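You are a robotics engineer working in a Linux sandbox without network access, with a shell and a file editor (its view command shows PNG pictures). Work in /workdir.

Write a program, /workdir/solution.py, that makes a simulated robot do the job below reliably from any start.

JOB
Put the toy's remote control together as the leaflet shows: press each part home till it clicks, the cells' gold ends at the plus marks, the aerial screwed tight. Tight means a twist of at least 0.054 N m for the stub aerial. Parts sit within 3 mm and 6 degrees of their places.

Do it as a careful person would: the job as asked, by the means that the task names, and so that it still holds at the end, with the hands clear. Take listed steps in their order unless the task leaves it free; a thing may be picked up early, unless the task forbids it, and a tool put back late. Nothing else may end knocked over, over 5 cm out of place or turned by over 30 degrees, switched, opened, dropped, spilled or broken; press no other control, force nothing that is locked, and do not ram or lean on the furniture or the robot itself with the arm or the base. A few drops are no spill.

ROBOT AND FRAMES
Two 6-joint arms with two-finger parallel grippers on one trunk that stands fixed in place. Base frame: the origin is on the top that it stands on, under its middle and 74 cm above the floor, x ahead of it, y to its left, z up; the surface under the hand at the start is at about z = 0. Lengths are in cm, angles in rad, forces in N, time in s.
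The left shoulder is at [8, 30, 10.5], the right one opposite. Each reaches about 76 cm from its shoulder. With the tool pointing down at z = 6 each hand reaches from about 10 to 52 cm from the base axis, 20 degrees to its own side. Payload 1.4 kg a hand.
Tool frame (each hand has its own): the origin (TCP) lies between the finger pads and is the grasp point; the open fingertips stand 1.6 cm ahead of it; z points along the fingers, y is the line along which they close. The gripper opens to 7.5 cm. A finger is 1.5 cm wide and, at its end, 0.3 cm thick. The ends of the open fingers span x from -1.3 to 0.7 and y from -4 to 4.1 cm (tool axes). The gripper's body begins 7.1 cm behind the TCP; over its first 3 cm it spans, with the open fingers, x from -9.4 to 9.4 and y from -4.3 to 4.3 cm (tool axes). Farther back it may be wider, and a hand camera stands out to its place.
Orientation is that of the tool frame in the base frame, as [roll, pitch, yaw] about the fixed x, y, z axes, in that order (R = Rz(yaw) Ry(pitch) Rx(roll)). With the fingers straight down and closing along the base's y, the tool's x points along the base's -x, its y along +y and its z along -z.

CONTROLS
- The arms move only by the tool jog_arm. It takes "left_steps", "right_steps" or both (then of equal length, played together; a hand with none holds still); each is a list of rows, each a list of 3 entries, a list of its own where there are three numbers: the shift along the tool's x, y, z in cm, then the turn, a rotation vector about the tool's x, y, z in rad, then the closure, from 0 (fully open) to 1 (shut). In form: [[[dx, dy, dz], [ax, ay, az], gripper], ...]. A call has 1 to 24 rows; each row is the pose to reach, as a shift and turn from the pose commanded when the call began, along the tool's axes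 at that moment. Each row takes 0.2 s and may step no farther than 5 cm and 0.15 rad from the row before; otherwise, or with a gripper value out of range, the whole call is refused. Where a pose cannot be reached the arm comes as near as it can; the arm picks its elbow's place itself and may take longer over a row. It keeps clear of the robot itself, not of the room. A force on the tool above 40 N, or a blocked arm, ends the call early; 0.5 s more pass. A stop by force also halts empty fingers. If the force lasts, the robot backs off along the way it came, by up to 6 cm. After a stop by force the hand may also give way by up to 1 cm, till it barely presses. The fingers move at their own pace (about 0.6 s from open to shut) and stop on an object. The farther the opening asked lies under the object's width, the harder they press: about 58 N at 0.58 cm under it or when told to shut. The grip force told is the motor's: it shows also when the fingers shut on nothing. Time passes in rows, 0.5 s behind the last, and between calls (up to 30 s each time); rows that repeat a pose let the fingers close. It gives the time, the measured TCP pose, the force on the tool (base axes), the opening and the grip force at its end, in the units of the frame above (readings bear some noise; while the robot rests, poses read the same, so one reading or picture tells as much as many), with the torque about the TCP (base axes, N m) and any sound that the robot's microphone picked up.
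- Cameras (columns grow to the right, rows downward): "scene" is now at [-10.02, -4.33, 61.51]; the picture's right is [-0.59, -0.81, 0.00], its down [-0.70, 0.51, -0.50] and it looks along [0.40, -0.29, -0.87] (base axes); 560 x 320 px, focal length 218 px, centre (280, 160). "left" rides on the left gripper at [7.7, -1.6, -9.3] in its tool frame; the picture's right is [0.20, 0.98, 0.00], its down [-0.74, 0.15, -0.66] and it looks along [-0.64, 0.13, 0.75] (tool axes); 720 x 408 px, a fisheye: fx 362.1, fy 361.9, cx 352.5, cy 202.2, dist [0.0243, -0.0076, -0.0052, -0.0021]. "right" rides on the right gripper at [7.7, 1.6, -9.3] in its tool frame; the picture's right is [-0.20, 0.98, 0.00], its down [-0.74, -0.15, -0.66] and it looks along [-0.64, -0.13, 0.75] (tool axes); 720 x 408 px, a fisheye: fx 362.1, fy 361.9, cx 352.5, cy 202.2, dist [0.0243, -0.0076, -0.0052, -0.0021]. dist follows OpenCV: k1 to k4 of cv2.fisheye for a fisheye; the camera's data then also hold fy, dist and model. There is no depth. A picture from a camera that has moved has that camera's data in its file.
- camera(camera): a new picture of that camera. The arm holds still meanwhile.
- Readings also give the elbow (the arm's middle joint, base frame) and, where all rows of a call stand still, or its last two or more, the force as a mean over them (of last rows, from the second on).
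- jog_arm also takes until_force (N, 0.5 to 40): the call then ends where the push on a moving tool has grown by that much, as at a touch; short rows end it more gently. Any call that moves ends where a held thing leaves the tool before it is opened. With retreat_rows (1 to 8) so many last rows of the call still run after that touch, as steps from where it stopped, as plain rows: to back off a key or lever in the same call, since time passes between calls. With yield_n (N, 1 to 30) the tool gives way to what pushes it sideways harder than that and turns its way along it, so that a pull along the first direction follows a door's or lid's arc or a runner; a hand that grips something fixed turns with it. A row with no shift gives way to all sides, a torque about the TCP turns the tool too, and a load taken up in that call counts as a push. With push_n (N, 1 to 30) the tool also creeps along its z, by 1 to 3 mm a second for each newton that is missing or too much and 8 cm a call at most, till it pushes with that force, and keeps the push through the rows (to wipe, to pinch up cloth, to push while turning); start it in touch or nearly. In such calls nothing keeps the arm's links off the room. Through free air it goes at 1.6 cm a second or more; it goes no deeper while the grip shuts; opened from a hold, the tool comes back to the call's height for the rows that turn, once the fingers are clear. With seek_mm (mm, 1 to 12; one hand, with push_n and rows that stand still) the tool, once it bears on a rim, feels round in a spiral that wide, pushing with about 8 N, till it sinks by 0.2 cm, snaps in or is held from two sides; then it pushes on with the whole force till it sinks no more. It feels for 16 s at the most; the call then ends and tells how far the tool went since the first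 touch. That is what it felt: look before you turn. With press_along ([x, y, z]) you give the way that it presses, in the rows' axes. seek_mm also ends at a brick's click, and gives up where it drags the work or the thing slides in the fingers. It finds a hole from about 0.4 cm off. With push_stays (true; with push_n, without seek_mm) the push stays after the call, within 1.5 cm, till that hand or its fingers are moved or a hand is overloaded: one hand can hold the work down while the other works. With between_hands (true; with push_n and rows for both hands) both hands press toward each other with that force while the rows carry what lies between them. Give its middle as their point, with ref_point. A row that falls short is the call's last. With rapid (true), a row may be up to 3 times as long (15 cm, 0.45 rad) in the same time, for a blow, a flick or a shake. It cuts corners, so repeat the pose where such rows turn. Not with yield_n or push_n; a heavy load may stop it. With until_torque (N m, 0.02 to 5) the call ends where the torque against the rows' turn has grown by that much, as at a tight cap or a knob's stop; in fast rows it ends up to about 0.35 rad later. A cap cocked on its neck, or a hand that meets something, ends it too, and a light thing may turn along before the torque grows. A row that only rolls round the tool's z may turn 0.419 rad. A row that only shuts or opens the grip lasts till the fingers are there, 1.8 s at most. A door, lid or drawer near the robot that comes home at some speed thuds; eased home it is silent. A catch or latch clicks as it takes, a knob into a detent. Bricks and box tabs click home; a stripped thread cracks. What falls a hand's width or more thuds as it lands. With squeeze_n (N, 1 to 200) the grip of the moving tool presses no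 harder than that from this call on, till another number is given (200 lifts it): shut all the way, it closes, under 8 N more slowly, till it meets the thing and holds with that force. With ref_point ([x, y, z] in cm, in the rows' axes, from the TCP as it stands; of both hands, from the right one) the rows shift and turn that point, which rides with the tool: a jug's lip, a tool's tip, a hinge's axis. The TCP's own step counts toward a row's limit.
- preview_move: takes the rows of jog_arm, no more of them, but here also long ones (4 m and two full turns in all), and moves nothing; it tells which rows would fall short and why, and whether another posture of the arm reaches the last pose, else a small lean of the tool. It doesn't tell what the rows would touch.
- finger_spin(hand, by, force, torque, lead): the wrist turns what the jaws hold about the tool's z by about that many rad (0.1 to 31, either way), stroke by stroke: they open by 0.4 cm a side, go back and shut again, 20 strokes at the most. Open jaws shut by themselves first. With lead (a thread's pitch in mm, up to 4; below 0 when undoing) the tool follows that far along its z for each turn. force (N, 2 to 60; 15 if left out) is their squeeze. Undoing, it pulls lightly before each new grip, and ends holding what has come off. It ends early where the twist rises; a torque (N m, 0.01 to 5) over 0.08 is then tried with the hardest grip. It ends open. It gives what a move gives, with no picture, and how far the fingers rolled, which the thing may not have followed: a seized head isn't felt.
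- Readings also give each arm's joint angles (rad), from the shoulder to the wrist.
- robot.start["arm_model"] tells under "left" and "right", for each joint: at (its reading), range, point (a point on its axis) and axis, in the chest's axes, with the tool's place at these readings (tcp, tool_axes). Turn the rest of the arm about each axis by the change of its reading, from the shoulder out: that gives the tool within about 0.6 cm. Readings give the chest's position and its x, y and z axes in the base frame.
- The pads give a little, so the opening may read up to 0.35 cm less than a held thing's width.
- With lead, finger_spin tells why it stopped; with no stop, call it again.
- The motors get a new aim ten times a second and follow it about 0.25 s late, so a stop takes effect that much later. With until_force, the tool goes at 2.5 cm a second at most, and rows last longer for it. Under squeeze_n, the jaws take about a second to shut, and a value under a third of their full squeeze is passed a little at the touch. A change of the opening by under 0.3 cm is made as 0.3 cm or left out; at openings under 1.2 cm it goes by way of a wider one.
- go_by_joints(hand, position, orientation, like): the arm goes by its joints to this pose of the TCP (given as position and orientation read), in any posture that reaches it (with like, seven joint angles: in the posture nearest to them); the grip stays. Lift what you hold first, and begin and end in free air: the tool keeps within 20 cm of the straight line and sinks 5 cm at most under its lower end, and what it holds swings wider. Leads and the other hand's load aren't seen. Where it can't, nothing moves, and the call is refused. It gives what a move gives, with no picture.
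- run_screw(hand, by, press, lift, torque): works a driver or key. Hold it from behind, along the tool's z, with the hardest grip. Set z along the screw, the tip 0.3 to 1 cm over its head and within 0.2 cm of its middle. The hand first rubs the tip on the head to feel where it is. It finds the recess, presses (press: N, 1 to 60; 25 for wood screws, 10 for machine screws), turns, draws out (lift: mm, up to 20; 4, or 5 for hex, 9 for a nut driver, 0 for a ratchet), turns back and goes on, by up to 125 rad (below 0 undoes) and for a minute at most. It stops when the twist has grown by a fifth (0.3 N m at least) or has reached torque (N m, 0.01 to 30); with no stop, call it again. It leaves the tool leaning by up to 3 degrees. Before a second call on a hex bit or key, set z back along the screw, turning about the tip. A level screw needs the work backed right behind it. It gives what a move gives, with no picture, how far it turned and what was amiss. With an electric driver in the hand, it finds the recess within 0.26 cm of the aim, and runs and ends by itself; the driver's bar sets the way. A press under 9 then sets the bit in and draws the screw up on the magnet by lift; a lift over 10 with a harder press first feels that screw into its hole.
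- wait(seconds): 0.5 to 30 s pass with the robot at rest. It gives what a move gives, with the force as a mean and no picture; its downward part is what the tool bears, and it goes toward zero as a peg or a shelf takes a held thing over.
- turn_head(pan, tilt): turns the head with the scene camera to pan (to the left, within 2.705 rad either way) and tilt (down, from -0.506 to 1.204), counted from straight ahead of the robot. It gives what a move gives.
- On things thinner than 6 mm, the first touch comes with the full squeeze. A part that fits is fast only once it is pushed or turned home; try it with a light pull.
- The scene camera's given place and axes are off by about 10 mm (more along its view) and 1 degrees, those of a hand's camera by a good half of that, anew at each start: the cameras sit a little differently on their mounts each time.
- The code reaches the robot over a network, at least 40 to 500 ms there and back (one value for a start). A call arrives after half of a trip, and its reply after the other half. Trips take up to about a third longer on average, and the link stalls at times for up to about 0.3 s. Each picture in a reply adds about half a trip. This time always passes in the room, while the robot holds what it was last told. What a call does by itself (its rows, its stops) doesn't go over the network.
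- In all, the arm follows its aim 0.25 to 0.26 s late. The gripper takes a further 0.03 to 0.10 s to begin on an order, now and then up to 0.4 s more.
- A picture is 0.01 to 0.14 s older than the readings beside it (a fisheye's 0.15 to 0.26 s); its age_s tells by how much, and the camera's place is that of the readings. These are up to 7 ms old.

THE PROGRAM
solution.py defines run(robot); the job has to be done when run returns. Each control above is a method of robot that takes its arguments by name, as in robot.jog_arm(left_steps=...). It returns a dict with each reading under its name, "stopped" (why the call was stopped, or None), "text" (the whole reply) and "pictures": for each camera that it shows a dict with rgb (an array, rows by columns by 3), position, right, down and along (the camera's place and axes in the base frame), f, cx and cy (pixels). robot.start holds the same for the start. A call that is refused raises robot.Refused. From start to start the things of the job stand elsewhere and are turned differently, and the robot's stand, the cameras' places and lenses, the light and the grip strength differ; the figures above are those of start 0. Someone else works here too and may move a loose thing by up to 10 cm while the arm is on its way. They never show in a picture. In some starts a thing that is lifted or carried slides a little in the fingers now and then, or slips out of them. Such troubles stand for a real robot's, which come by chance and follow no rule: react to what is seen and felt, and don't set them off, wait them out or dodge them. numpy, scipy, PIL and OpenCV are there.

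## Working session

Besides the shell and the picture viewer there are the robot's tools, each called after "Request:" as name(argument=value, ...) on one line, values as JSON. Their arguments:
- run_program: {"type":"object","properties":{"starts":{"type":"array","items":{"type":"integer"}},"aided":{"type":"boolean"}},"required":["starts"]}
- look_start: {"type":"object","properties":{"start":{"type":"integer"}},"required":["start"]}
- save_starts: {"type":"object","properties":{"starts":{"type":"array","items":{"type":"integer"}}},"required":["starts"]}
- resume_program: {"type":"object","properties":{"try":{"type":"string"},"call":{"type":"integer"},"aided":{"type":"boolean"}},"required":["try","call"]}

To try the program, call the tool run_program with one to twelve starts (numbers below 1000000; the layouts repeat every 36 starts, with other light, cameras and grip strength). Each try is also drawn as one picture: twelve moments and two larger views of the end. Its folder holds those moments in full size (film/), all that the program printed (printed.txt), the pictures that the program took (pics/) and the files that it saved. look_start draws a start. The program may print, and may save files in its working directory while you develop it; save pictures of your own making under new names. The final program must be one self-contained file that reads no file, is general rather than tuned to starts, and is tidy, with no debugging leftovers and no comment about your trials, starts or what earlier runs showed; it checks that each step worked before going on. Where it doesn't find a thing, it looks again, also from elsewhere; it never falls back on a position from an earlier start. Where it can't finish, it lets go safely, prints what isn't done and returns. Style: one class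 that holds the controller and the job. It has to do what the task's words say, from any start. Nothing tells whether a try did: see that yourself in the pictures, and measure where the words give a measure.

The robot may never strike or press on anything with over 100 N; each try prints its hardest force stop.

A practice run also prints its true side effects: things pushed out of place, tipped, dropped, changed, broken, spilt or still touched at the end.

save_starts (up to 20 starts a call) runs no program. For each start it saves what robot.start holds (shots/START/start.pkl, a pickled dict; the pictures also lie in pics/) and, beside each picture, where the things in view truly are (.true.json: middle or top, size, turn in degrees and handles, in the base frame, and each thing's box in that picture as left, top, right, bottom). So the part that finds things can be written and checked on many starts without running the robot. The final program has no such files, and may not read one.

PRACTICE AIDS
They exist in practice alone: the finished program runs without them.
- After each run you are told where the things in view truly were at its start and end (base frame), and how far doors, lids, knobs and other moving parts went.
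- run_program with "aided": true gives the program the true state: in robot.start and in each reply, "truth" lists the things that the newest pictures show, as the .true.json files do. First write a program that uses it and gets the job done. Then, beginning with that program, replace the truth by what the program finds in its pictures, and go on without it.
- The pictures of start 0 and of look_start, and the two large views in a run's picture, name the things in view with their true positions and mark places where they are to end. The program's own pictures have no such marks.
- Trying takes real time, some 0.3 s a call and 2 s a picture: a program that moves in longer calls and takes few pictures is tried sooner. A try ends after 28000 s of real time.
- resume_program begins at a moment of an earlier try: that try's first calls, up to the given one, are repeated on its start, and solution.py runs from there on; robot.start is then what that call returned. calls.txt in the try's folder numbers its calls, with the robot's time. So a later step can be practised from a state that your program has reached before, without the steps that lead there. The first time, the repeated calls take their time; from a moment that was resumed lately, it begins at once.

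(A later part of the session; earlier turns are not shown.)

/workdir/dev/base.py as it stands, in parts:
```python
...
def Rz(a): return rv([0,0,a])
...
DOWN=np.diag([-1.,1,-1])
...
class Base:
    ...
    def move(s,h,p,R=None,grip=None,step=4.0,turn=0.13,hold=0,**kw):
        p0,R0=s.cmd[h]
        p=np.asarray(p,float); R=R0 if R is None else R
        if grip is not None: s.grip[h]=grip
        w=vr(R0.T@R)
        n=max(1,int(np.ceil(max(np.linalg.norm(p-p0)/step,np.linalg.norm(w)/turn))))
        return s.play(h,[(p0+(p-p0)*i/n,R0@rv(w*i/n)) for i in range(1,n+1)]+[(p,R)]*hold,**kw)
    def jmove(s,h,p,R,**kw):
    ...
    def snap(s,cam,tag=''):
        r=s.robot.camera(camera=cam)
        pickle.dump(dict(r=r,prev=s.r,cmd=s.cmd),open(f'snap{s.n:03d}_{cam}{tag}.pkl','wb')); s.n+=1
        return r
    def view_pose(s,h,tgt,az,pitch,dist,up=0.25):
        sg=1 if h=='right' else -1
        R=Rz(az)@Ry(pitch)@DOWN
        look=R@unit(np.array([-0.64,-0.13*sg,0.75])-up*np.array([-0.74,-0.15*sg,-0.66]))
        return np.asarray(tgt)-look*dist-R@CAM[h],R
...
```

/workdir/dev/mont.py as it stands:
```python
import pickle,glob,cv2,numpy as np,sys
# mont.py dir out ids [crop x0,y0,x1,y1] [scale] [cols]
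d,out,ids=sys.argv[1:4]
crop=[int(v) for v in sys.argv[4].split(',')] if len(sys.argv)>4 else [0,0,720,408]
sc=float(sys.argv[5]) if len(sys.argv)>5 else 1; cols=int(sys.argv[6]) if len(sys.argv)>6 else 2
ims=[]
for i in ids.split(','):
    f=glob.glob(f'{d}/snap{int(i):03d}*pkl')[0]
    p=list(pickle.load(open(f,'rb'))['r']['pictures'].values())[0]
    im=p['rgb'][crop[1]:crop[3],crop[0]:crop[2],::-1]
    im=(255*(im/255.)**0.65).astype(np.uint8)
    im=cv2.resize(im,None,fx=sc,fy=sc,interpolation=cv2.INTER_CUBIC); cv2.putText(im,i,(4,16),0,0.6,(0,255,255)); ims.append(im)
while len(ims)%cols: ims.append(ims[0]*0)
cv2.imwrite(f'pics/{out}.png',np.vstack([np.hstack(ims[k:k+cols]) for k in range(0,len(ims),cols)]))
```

View /workdir/pics/m.png

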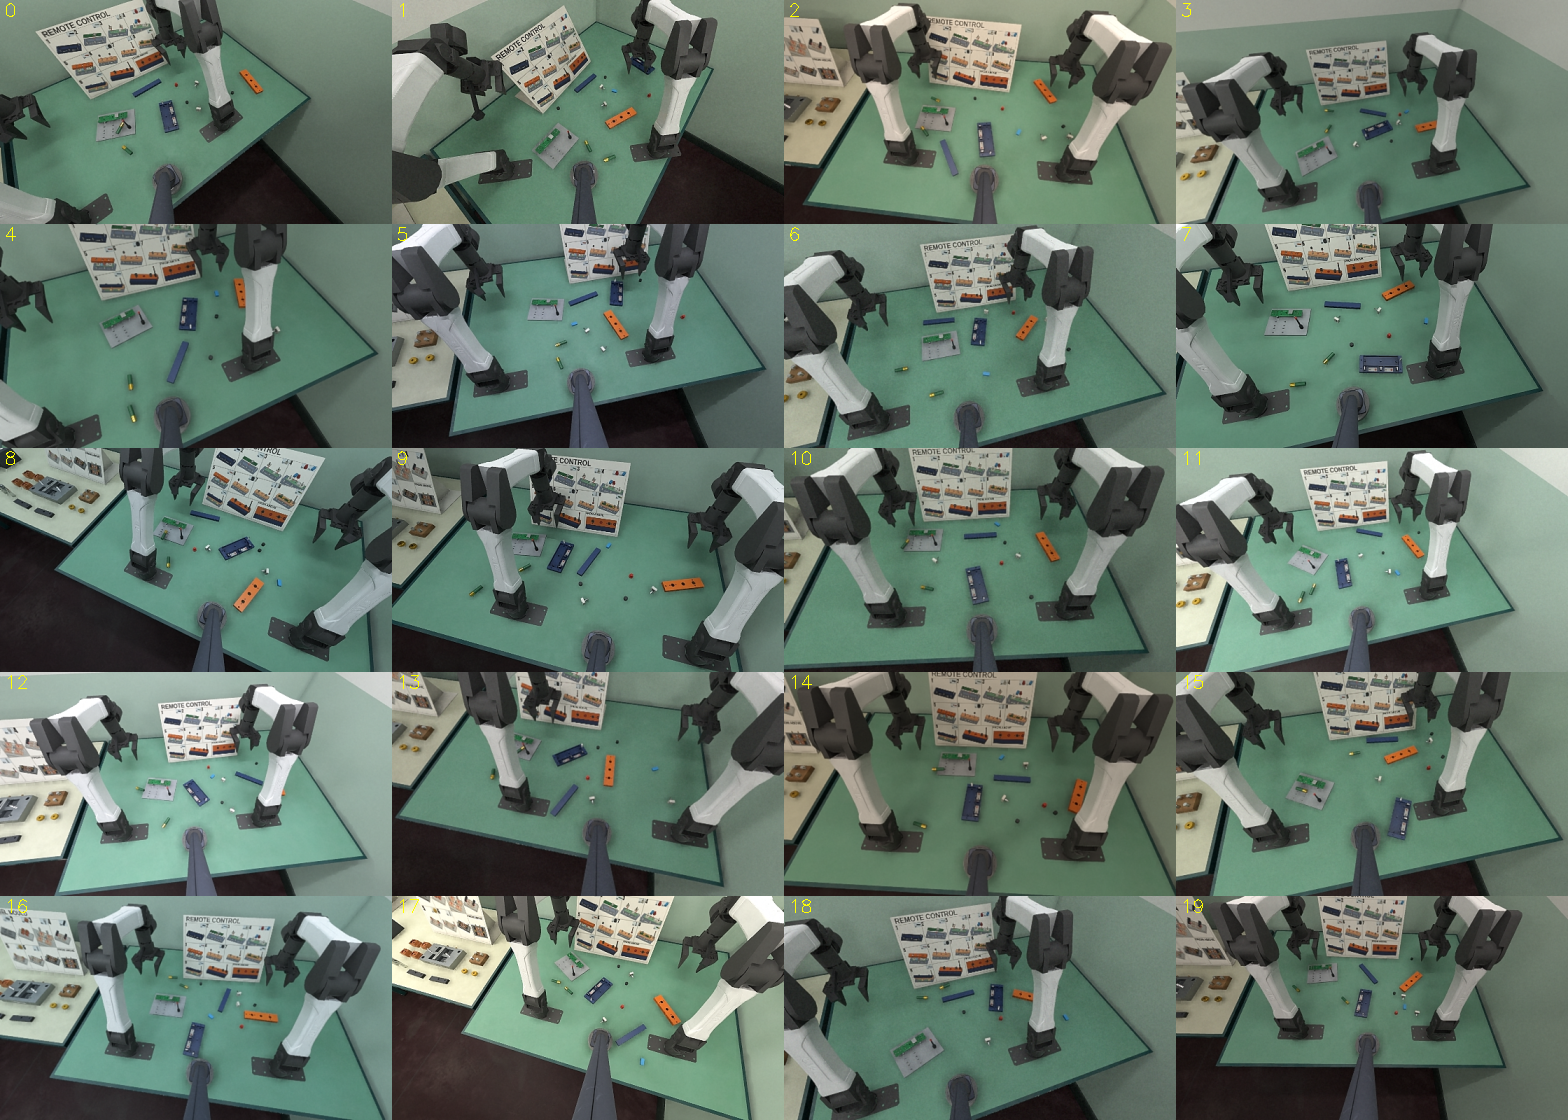

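View /workdir/pics/m2.png

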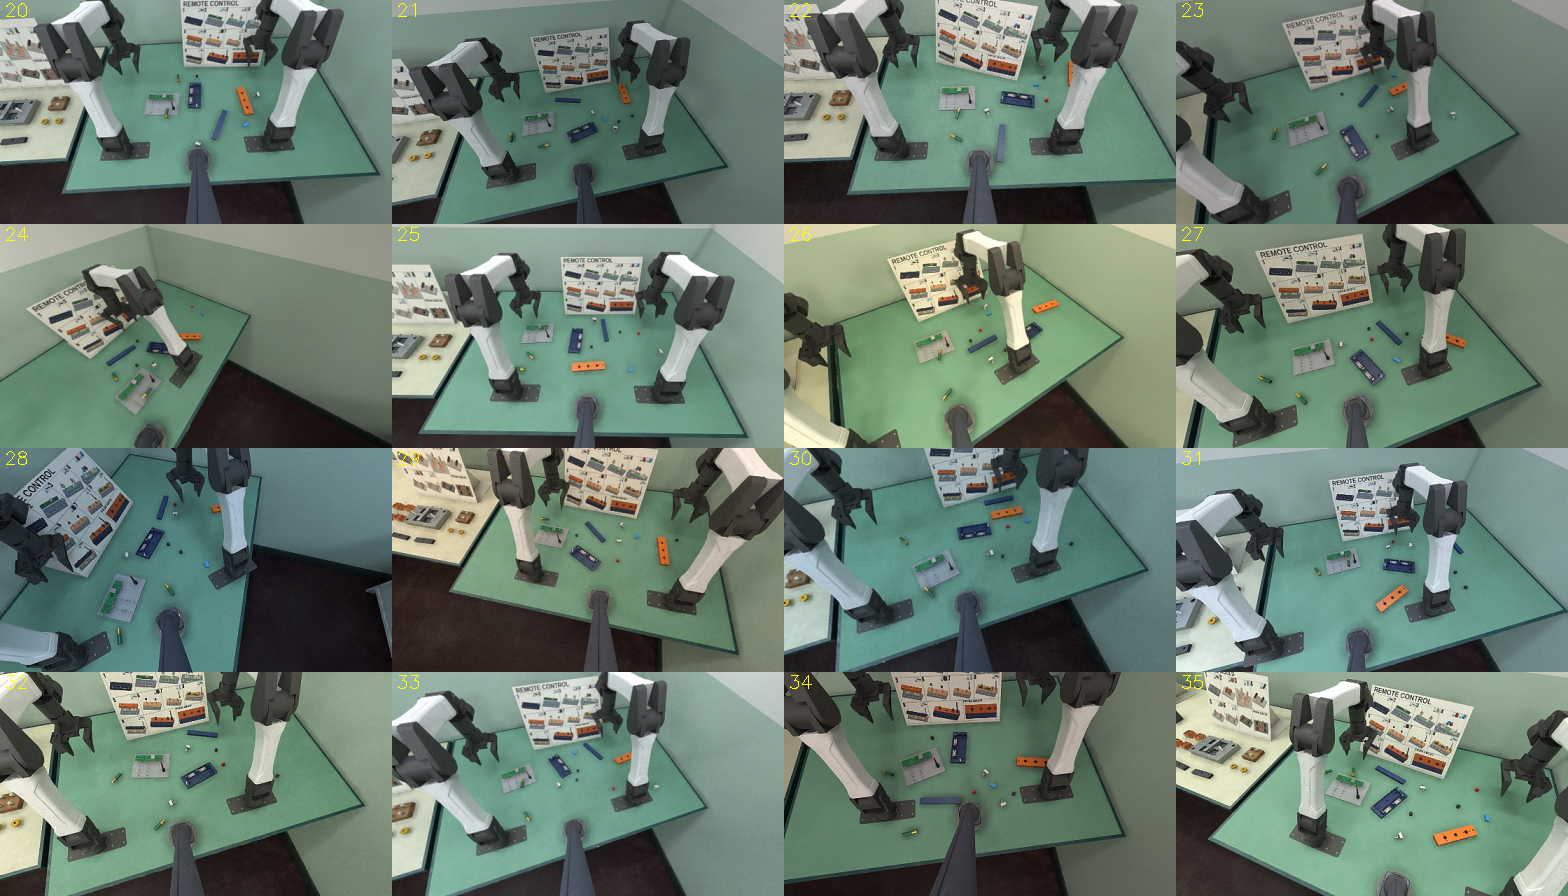

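```bash
cd /workdir; cat > dev/pick.py <<'EOF'
import pickle,glob,cv2,numpy as np,sys
sys.path.insert(0,'/workdir/dev')
def load(d,i):
    f=glob.glob(f'{d}/snap{int(i):03d}*pkl')[0]
    D=pickle.load(open(f,'rb'))
    return D,list(D['r']['pictures'].values())[0]
def proj(p,X):
    r=np.hypot(X[...,0],X[...,1])+1e-12; th=np.arctan2(r,X[...,2]); k=p['dist']; t2=th*th
    td=th*(1+t2*(k[0]+t2*(k[1]+t2*(k[2]+t2*k[3]))))
    return np.stack([p['f']*td*X[...,0]/r+p['cx'],p['fy']*td*X[...,1]/r+p['cy']],-1)
EOF
python3 - <<'EOF'
import sys; sys.path.insert(0,'/workdir/dev')
from pick import *
from scipy.optimize import least_squares
from scipy.spatial.transform import Rotation as Rot
# hand-read points from the montage (crop origin 100,0; scale 1.5; tiles 780x450)
def px(i,x,y): return np.array([(x-780*(i%2)+.5)/1.5-.5+100,(y-450*(i//2)+.5)/1.5-.5])
def px2(i,x,y): k=i-6; return np.array([(x-800*(k%2)+.5)/2-.5+160,(y-460*(k//2)+.5)/2-.5])
O={0:dict(A=(175,141),B=(641,63),C=(657,250),p1=(296,149),p2=(468,118),stud=(200,281),mid=(428,224),pegA=(196,172),pegB=(633,101),pegC=(645,199),pinA=(251,259),pinB=(606,200),m1=(358,136),m2=(531,111),cm=(412,128)),
1:dict(A=(914,182),B=(1462,92),C=(1423,240),Ab=(922,156),Bb=(1444,69),p1=(1051,163),p2=(1251,128),mid=(1201,233),pegA=(945,217),pegB=(1441,137),pegC=(1421,221),m1=(1122,149),m2=(1323,118),cm=(1190,175)),
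2:dict(B=(116,530),A=(492,798),D=(636,700),p1=(443,708),p2=(306,603),m1=(397,672),m2=(250,561),mid=(425,583),pegA=(507,783),pegB=(144,519)),
3:dict(A=(1129,836),D=(1308,816),p1=(1146,724),p2=(1114,555),m1=(1136,665),m2=(1102,490),mid=(1223,600),stud=(1256,843),cm=(1117,620)),
4:dict(D=(141,933),C=(373,1294),B=(525,1247),p1=(382,963),p2=(448,1125),m1=(408,1028),m2=(467,1171),mid=(336,1129),stud=(193,943),pinA=(235,966),pegC=(414,1283),pegB=(496,1256)),
5:dict(A=(918,1107),B=(1452,1014),Ab=(922,1078),Bb=(1437,984),mid=(1194,1120),pegA=(955,1138),pegB=(1427,1055),pegC=(1401,1106))}
O2={6:dict(B=(609,18),C=(644,307),D=(14,406),p1=(109,170),p2=(346,115),m1=(189,148),m2=(440,98),mid=(284,270),pegB=(598,73),pegC=(617,226),pinB=(553,231),pinA=(45,325)),
7:dict(B=(1508,39),C=(1460,302),p2=(1111,121),m2=(1244,95),mid=(1057,301),pegB=(1470,130),pegC=(1449,271),pinB=(1376,276),cm=(991,212)),
8:dict(A=(250,527),D=(309,813),p1=(440,552),p2=(693,526),m1=(536,540),m2=(774,522),mid=(644,674),pegA=(285,576),pinA=(376,716),stud=(304,742)),
9:dict(A=(970,577),Ab=(977,533),p1=(1239,548),m1=(1373,527),mid=(1476,687),pegA=(1034,649),pinA=(1166,762),stud=(1100,853),cm=(1514,580))}
obs=[(i,k,px(i,*v)) for i in O for k,v in O[i].items()]+[(i,k,px2(i,*v)) for i in O2 for k,v in O2[i].items()]
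names=sorted({k for _,k,_ in obs}-set('ABCD')-{'Ab','Bb'})
pics={i:load('runs/006_start0',i)[1] for i in range(10)}
Rc=Rot.from_euler('z',-19,degrees=True).as_matrix(); pc=np.array([22.7,-13.3,0])
def pts(x):
    H=x[0]; P=dict(A=[7.5,-3.1,H],B=[-7.5,-3.1,H],C=[-7.5,3.1,H],D=[7.5,3.1,H],Ab=[7.5,-3.1,0],Bb=[-7.5,-3.1,0])
    for j,k in enumerate(names): P[k]=x[1+3*j:4+3*j]
    return P
n=1+3*len(names)
def res(x):
    P=pts(x); r=[]
    for i,k,uv in obs:
        p=pics[i]; c=x[n+6*i:n+6*i+6]
        R=Rot.from_rotvec(c[3:]).as_matrix()@np.array([p['right'],p['down'],p['along']]).T
        r.append(proj(p,R.T@(Rc@np.array(P[k])+pc-p['position']-c[:3]))-uv)
    return np.concatenate(r)
x=np.zeros(n+60); x[0]=1.2
s=least_squares(res,x,loss='soft_l1'); print('rms',np.std(s.fun))
for k,v in pts(s.x).items(): print(k,np.round(v,2))
for i in range(10):
    c=s.x[n+6*i:n+6*i+6]; print(i,c[:3].round(2),np.degrees(c[3:]).round(2),load('runs/006_start0',i)[0]['prev']['right_joint angles'])
np.save('dev/case_cams.npy',s.x[n:])
EOF
```

```text
rms 0.44611448068705845
A [ 7.5  -3.1   1.07]
B [-7.5  -3.1   1.07]
C [-7.5   3.1   1.07]
D [7.5  3.1  1.07]
Ab [ 7.5 -3.1  0. ]
Bb [-7.5 -3.1  0. ]
cm [ 0.03 -1.9   1.68]
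m1 [ 1.77 -1.91  0.19]
m2 [-3.84 -1.92  0.18]
mid [0.02 1.13 1.09]
p1 [ 3.82 -1.92  0.21]
p2 [-1.79 -1.91  0.21]
pegA [ 6.92 -1.93  1.56]
pegB [-6.87 -1.94  1.6 ]
pegC [-6.88  1.18  1.7 ]
pinA [5.65 1.17 1.67]
pinB [-5.58  1.09  1.66]
stud [6.85 1.19 3.27]
0 [ 1.4  -0.71  0.39] [-1.89  1.86  1.01] [0.932, 0.435, 0.0, 1.667, 1.37, 1.667, -0.284]
1 [ 0.87 -0.97 -0.2 ] [-2.03  1.33  1.24] [0.757, -0.223, 0.0, 2.286, 0.81, 1.438, -0.464]
2 [ 0.14 -0.24 -0.55] [-2.56  2.37  1.17] [0.567, -0.12, 0.0, 2.217, 1.045, 1.569, 1.567]
3 [ 0.24 -0.5   0.04] [-1.13  1.54  1.45] [0.443, 0.225, 0.0, 1.934, 1.194, 1.367, 0.754]
4 [ 1.3  -0.55 -0.48] [-1.31  1.82  1.17] [1.007, -0.119, 0.0, 2.213, 1.047, 1.567, -1.6]
5 [ 0.87 -0.92 -0.56] [-1.69  1.72  1.32] [0.555, -0.55, 0.0, 2.532, 0.67, 1.208, -0.593]
6 [ 1.52 -1.06  0.4 ] [-0.89  1.8   1.11] [1.044, 0.482, 0.0, 1.672, 1.33, 1.635, -0.185]
7 [ 0.88 -1.12 -0.34] [-2.38  0.32  0.68] [0.925, -0.222, 0.0, 2.377, 0.604, 1.454, -0.29]
8 [ 1.05 -0.96  0.38] [-0.58  1.11  1.25] [0.834, 0.565, 0.0, 1.545, 1.353, 1.7, -0.384]
9 [ 0.59 -0.89 -0.34] [-1.65  0.66  0.65] [0.627, -0.07, 0.0, 2.243, 0.63, 1.349, -0.569]
```

```bash
cd /workdir; cat dev/base.py > solution.py; cat >> solution.py <<'EOF'

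def run(robot):
    b=Base(robot)
    b.move('right',[30,-25,10],DOWN); b.move('left',[25,28,10],DOWN)
    for g in (0,0.25,0.5,0.75,1.0,0.5,0):
        for h in ('right','left'):
            b.move(h,b.cmd[h][0],grip=g,hold=4); b.snap(h,'_g')
    # mutual views
    T=np.array([28,0,12.])
    for az,g in ((0,0),(-np.pi/2,0),(-np.pi/2,1),(-2.3,0.5),(0,1),(0.8,0.5)):
        b.jmove('left',T,Rz(az)@DOWN); b.move('left',T,grip=g,hold=4)
        for dist,dz in ((15,1),):
            p,R=b.view_pose('right',T+[0,0,dz],1.2,-0.95,dist+6,0.3)
            b.jmove('right',p,R); b.snap('right','_m')
    p,R=b.view_pose('right',T+[0,0,10],1.2,-1.05,30,0.3)
    b.jmove('right',p,R)
    for az in (0,-np.pi/2):
        b.jmove('left',T,Rz(az)@DOWN); b.snap('right','_m')
EOF
```

```text
(no output)
```

Request:
run_program(starts=[23], aided=true)

```text
start 23: the program ran to its end; ended at 60 s after 59 calls; force stops 0; side effects: none; picture: runs/007_start23/film.png
truly, at the start (base frame, cm): remote control case middle [16.7, -7.2, 1.7], turned -171.0 degrees; battery cell middle [33.5, 22.4, 0.7], turned -15.0 degrees; battery cell middle [11.4, 7.8, 0.7], turned -65.0 degrees; circuit board middle [34.1, 9.9, 2.0], turned -91.0 degrees; lever switch middle [10.2, -52.2, 1.0], turned -102.0 degrees; lever switch middle [24.4, -27.6, 1.0], turned -176.0 degrees; radio module middle [43.5, -40.2, 0.5], turned -30.0 degrees; face cover middle [34.1, -40.3, 0.7], turned -83.0 degrees; lever knob middle [42.7, -10.4, 0.6], turned 174.0 degrees; stub aerial middle [27.7, 3.3, 4.2], turned -91.0 degrees; battery cover middle [36.5, -22.2, 0.6], turned -56.0 degrees; remote control leaflet middle [61.7, -17.6, 13.3], turned -89.0 degrees; parts rest middle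 [30.9, 9.0, 0.8], turned -91.0 degrees; core pin holder middle [31.0, 61.5, 1.0], turned -90.0 degrees
truly, at the end (base frame, cm): remote control case middle [16.7, -7.2, 1.7], turned -171.0 degrees; battery cell middle [33.5, 22.4, 0.7], turned -15.0 degrees; battery cell middle [11.4, 7.8, 0.7], turned -65.0 degrees; circuit board middle [34.1, 9.9, 2.0], turned -91.0 degrees; lever switch middle [10.2, -52.2, 1.0], turned -102.0 degrees; lever switch middle [24.4, -27.6, 1.0], turned -176.0 degrees; face cover middle [34.1, -40.3, 0.7], turned -83.0 degrees; lever knob middle [42.7, -10.4, 0.6], turned 174.0 degrees; stub aerial middle [27.7, 3.3, 4.2], turned -91.0 degrees; battery cover middle [36.5, -22.2, 0.6], turned -56.0 degrees; parts rest middle [30.9, 9.0, 0.8], turned -91.0 degrees; remote control leaflet middle [61.7, -17.6, 13.3], turned -89.0 degrees
 reach, approached as far as the arm can: row 1 (row 1: the arm would meet the other arm; short by 1.3 cm and 0.0 rad)']
left cmd [28.  0. 12.] err [0.02 1.27 0.05] [0. 0. 0.] F [0.8, 2.3, -0.2] open 7.48 t 38.7
right cmd [24.83 -7.83 18.12] err [-0.26 -0.15 -0.24] [-0.61  1.25 -0.01] F [-0.8, -1.9, 0.0] open 7.5 t 39.5
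  !! None ['left hand out of reach, approached as far as the arm can: row 1 (row 1: the arm would meet the other arm; short by 0.1 cm and 0.122 rad)']
left cmd [28.  0. 12.] err [0.01 1.27 0.05] [-0.5  -1.3  42.42] F [2.3, 1.2, -0.9] open 7.48 t 40.4
  !! None ['left hand out of reach, approached as far as the arm can: row 1 (row 1: the arm would meet the other arm; short by 1.3 cm and 0.0 rad)']
left cmd [28.  0. 12.] err [-0.52  0.99  0.12] [ 0.18  1.   -1.67] F [1.2, -1.4, -0.9] open 0.0 t 41.2
right cmd [24.83 -7.83 18.12] err [-0.22 -0.12 -0.2 ] [-0.44  1.07 -0.03] F [0.6, -0.6, 0.7] open 7.5 t 42.0
  !! None ['left hand out of reach, approached as far as the arm can: row 1 (row 1: the arm would meet the other arm; short by 0.2 cm and 0.14 rad)']
left cmd [28.  0. 12.] err [-0.57  0.97  0.11] [-0.13 -0.41 82.47] F [1.0, 1.1, -0.4] open 0.0 t 42.9
  !! None ['left hand out of reach, approached as far as the arm can: row 1 (row 1: the arm would meet the other arm; short by 1.0 cm and 0.0 rad)']
left cmd [28.  0. 12.] err [-0.67  0.93  0.1 ] [-0.1   0.29 -0.17] F [-1.0, 1.7, -1.1] open 3.81 t 43.7
right cmd [24.83 -7.83 18.12] err [-0.22 -0.12 -0.2 ] [-0.44  1.07 -0.03] F [0.2, -0.3, 1.0] open 7.5 t 44.5
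left cmd [28.  0. 12.] err [ 0.01 -0.24 -0.32] [ 0.21  0.4  -0.38] F [-0.3, -1.3, 1.0] open 3.81 t 46.6
left cmd [28.  0. 12.] err [-0.01 -0.21 -0.3 ] [ 0.21  0.17 -0.49] F [0.8, -0.4, 1.1] open 0.0 t 48.4
right cmd [24.83 -7.83 18.12] err [-0.21 -0.11 -0.2 ] [-0.44  1.07 -0.03] F [-0.1, 0.1, 1.1] open 7.5 t 49.1
left cmd [28.  0. 12.] err [-2.28  2.49 -0.16] [ 5.61  4.1  -8.05] F [-3.2, 7.6, 0.3] open 0.0 t 51.0
left cmd [28.  0. 12.] err [-2.32  2.53 -0.15] [ 5.75  3.94 -7.69] F [-4.4, 6.3, -0.6] open 3.81 t 52.8
right cmd [24.83 -7.83 18.12] err [ 1.32 -1.3  -0.37] [-2.77 -1.19 -4.45] F [4.0, -6.9, 0.6] open 7.45 t 53.6
right cmd [ 20.74 -16.31  27.2 ] err [ 0.04  0.15 -0.22] [-0.21  0.41 -0.13] F [-1.1, 0.1, -1.1] open 7.5 t 55.1
left cmd [28.  0. 12.] err [ 0.05 -0.1  -0.06] [ 0.03 -0.11  0.09] F [-2.5, 1.7, -0.7] open 3.81 t 56.9
left cmd [28.  0. 12.] err [-0.02 -0.18 -0.05] [-0.23 -0.21 -0.1 ] F [-0.2, -0.7, 0.5] open 3.81 t 60.0
```

```bash
cd /workdir; python3 dev/mont.py runs/007_start23 m 14,15,16,17,18,19,20,21 60,0,660,330 1.3 2;  python3 dev/mont.py runs/007_start23 m2 0,4,8,1 100,120,660,408 1.4 2
```

```text
(no output)
```

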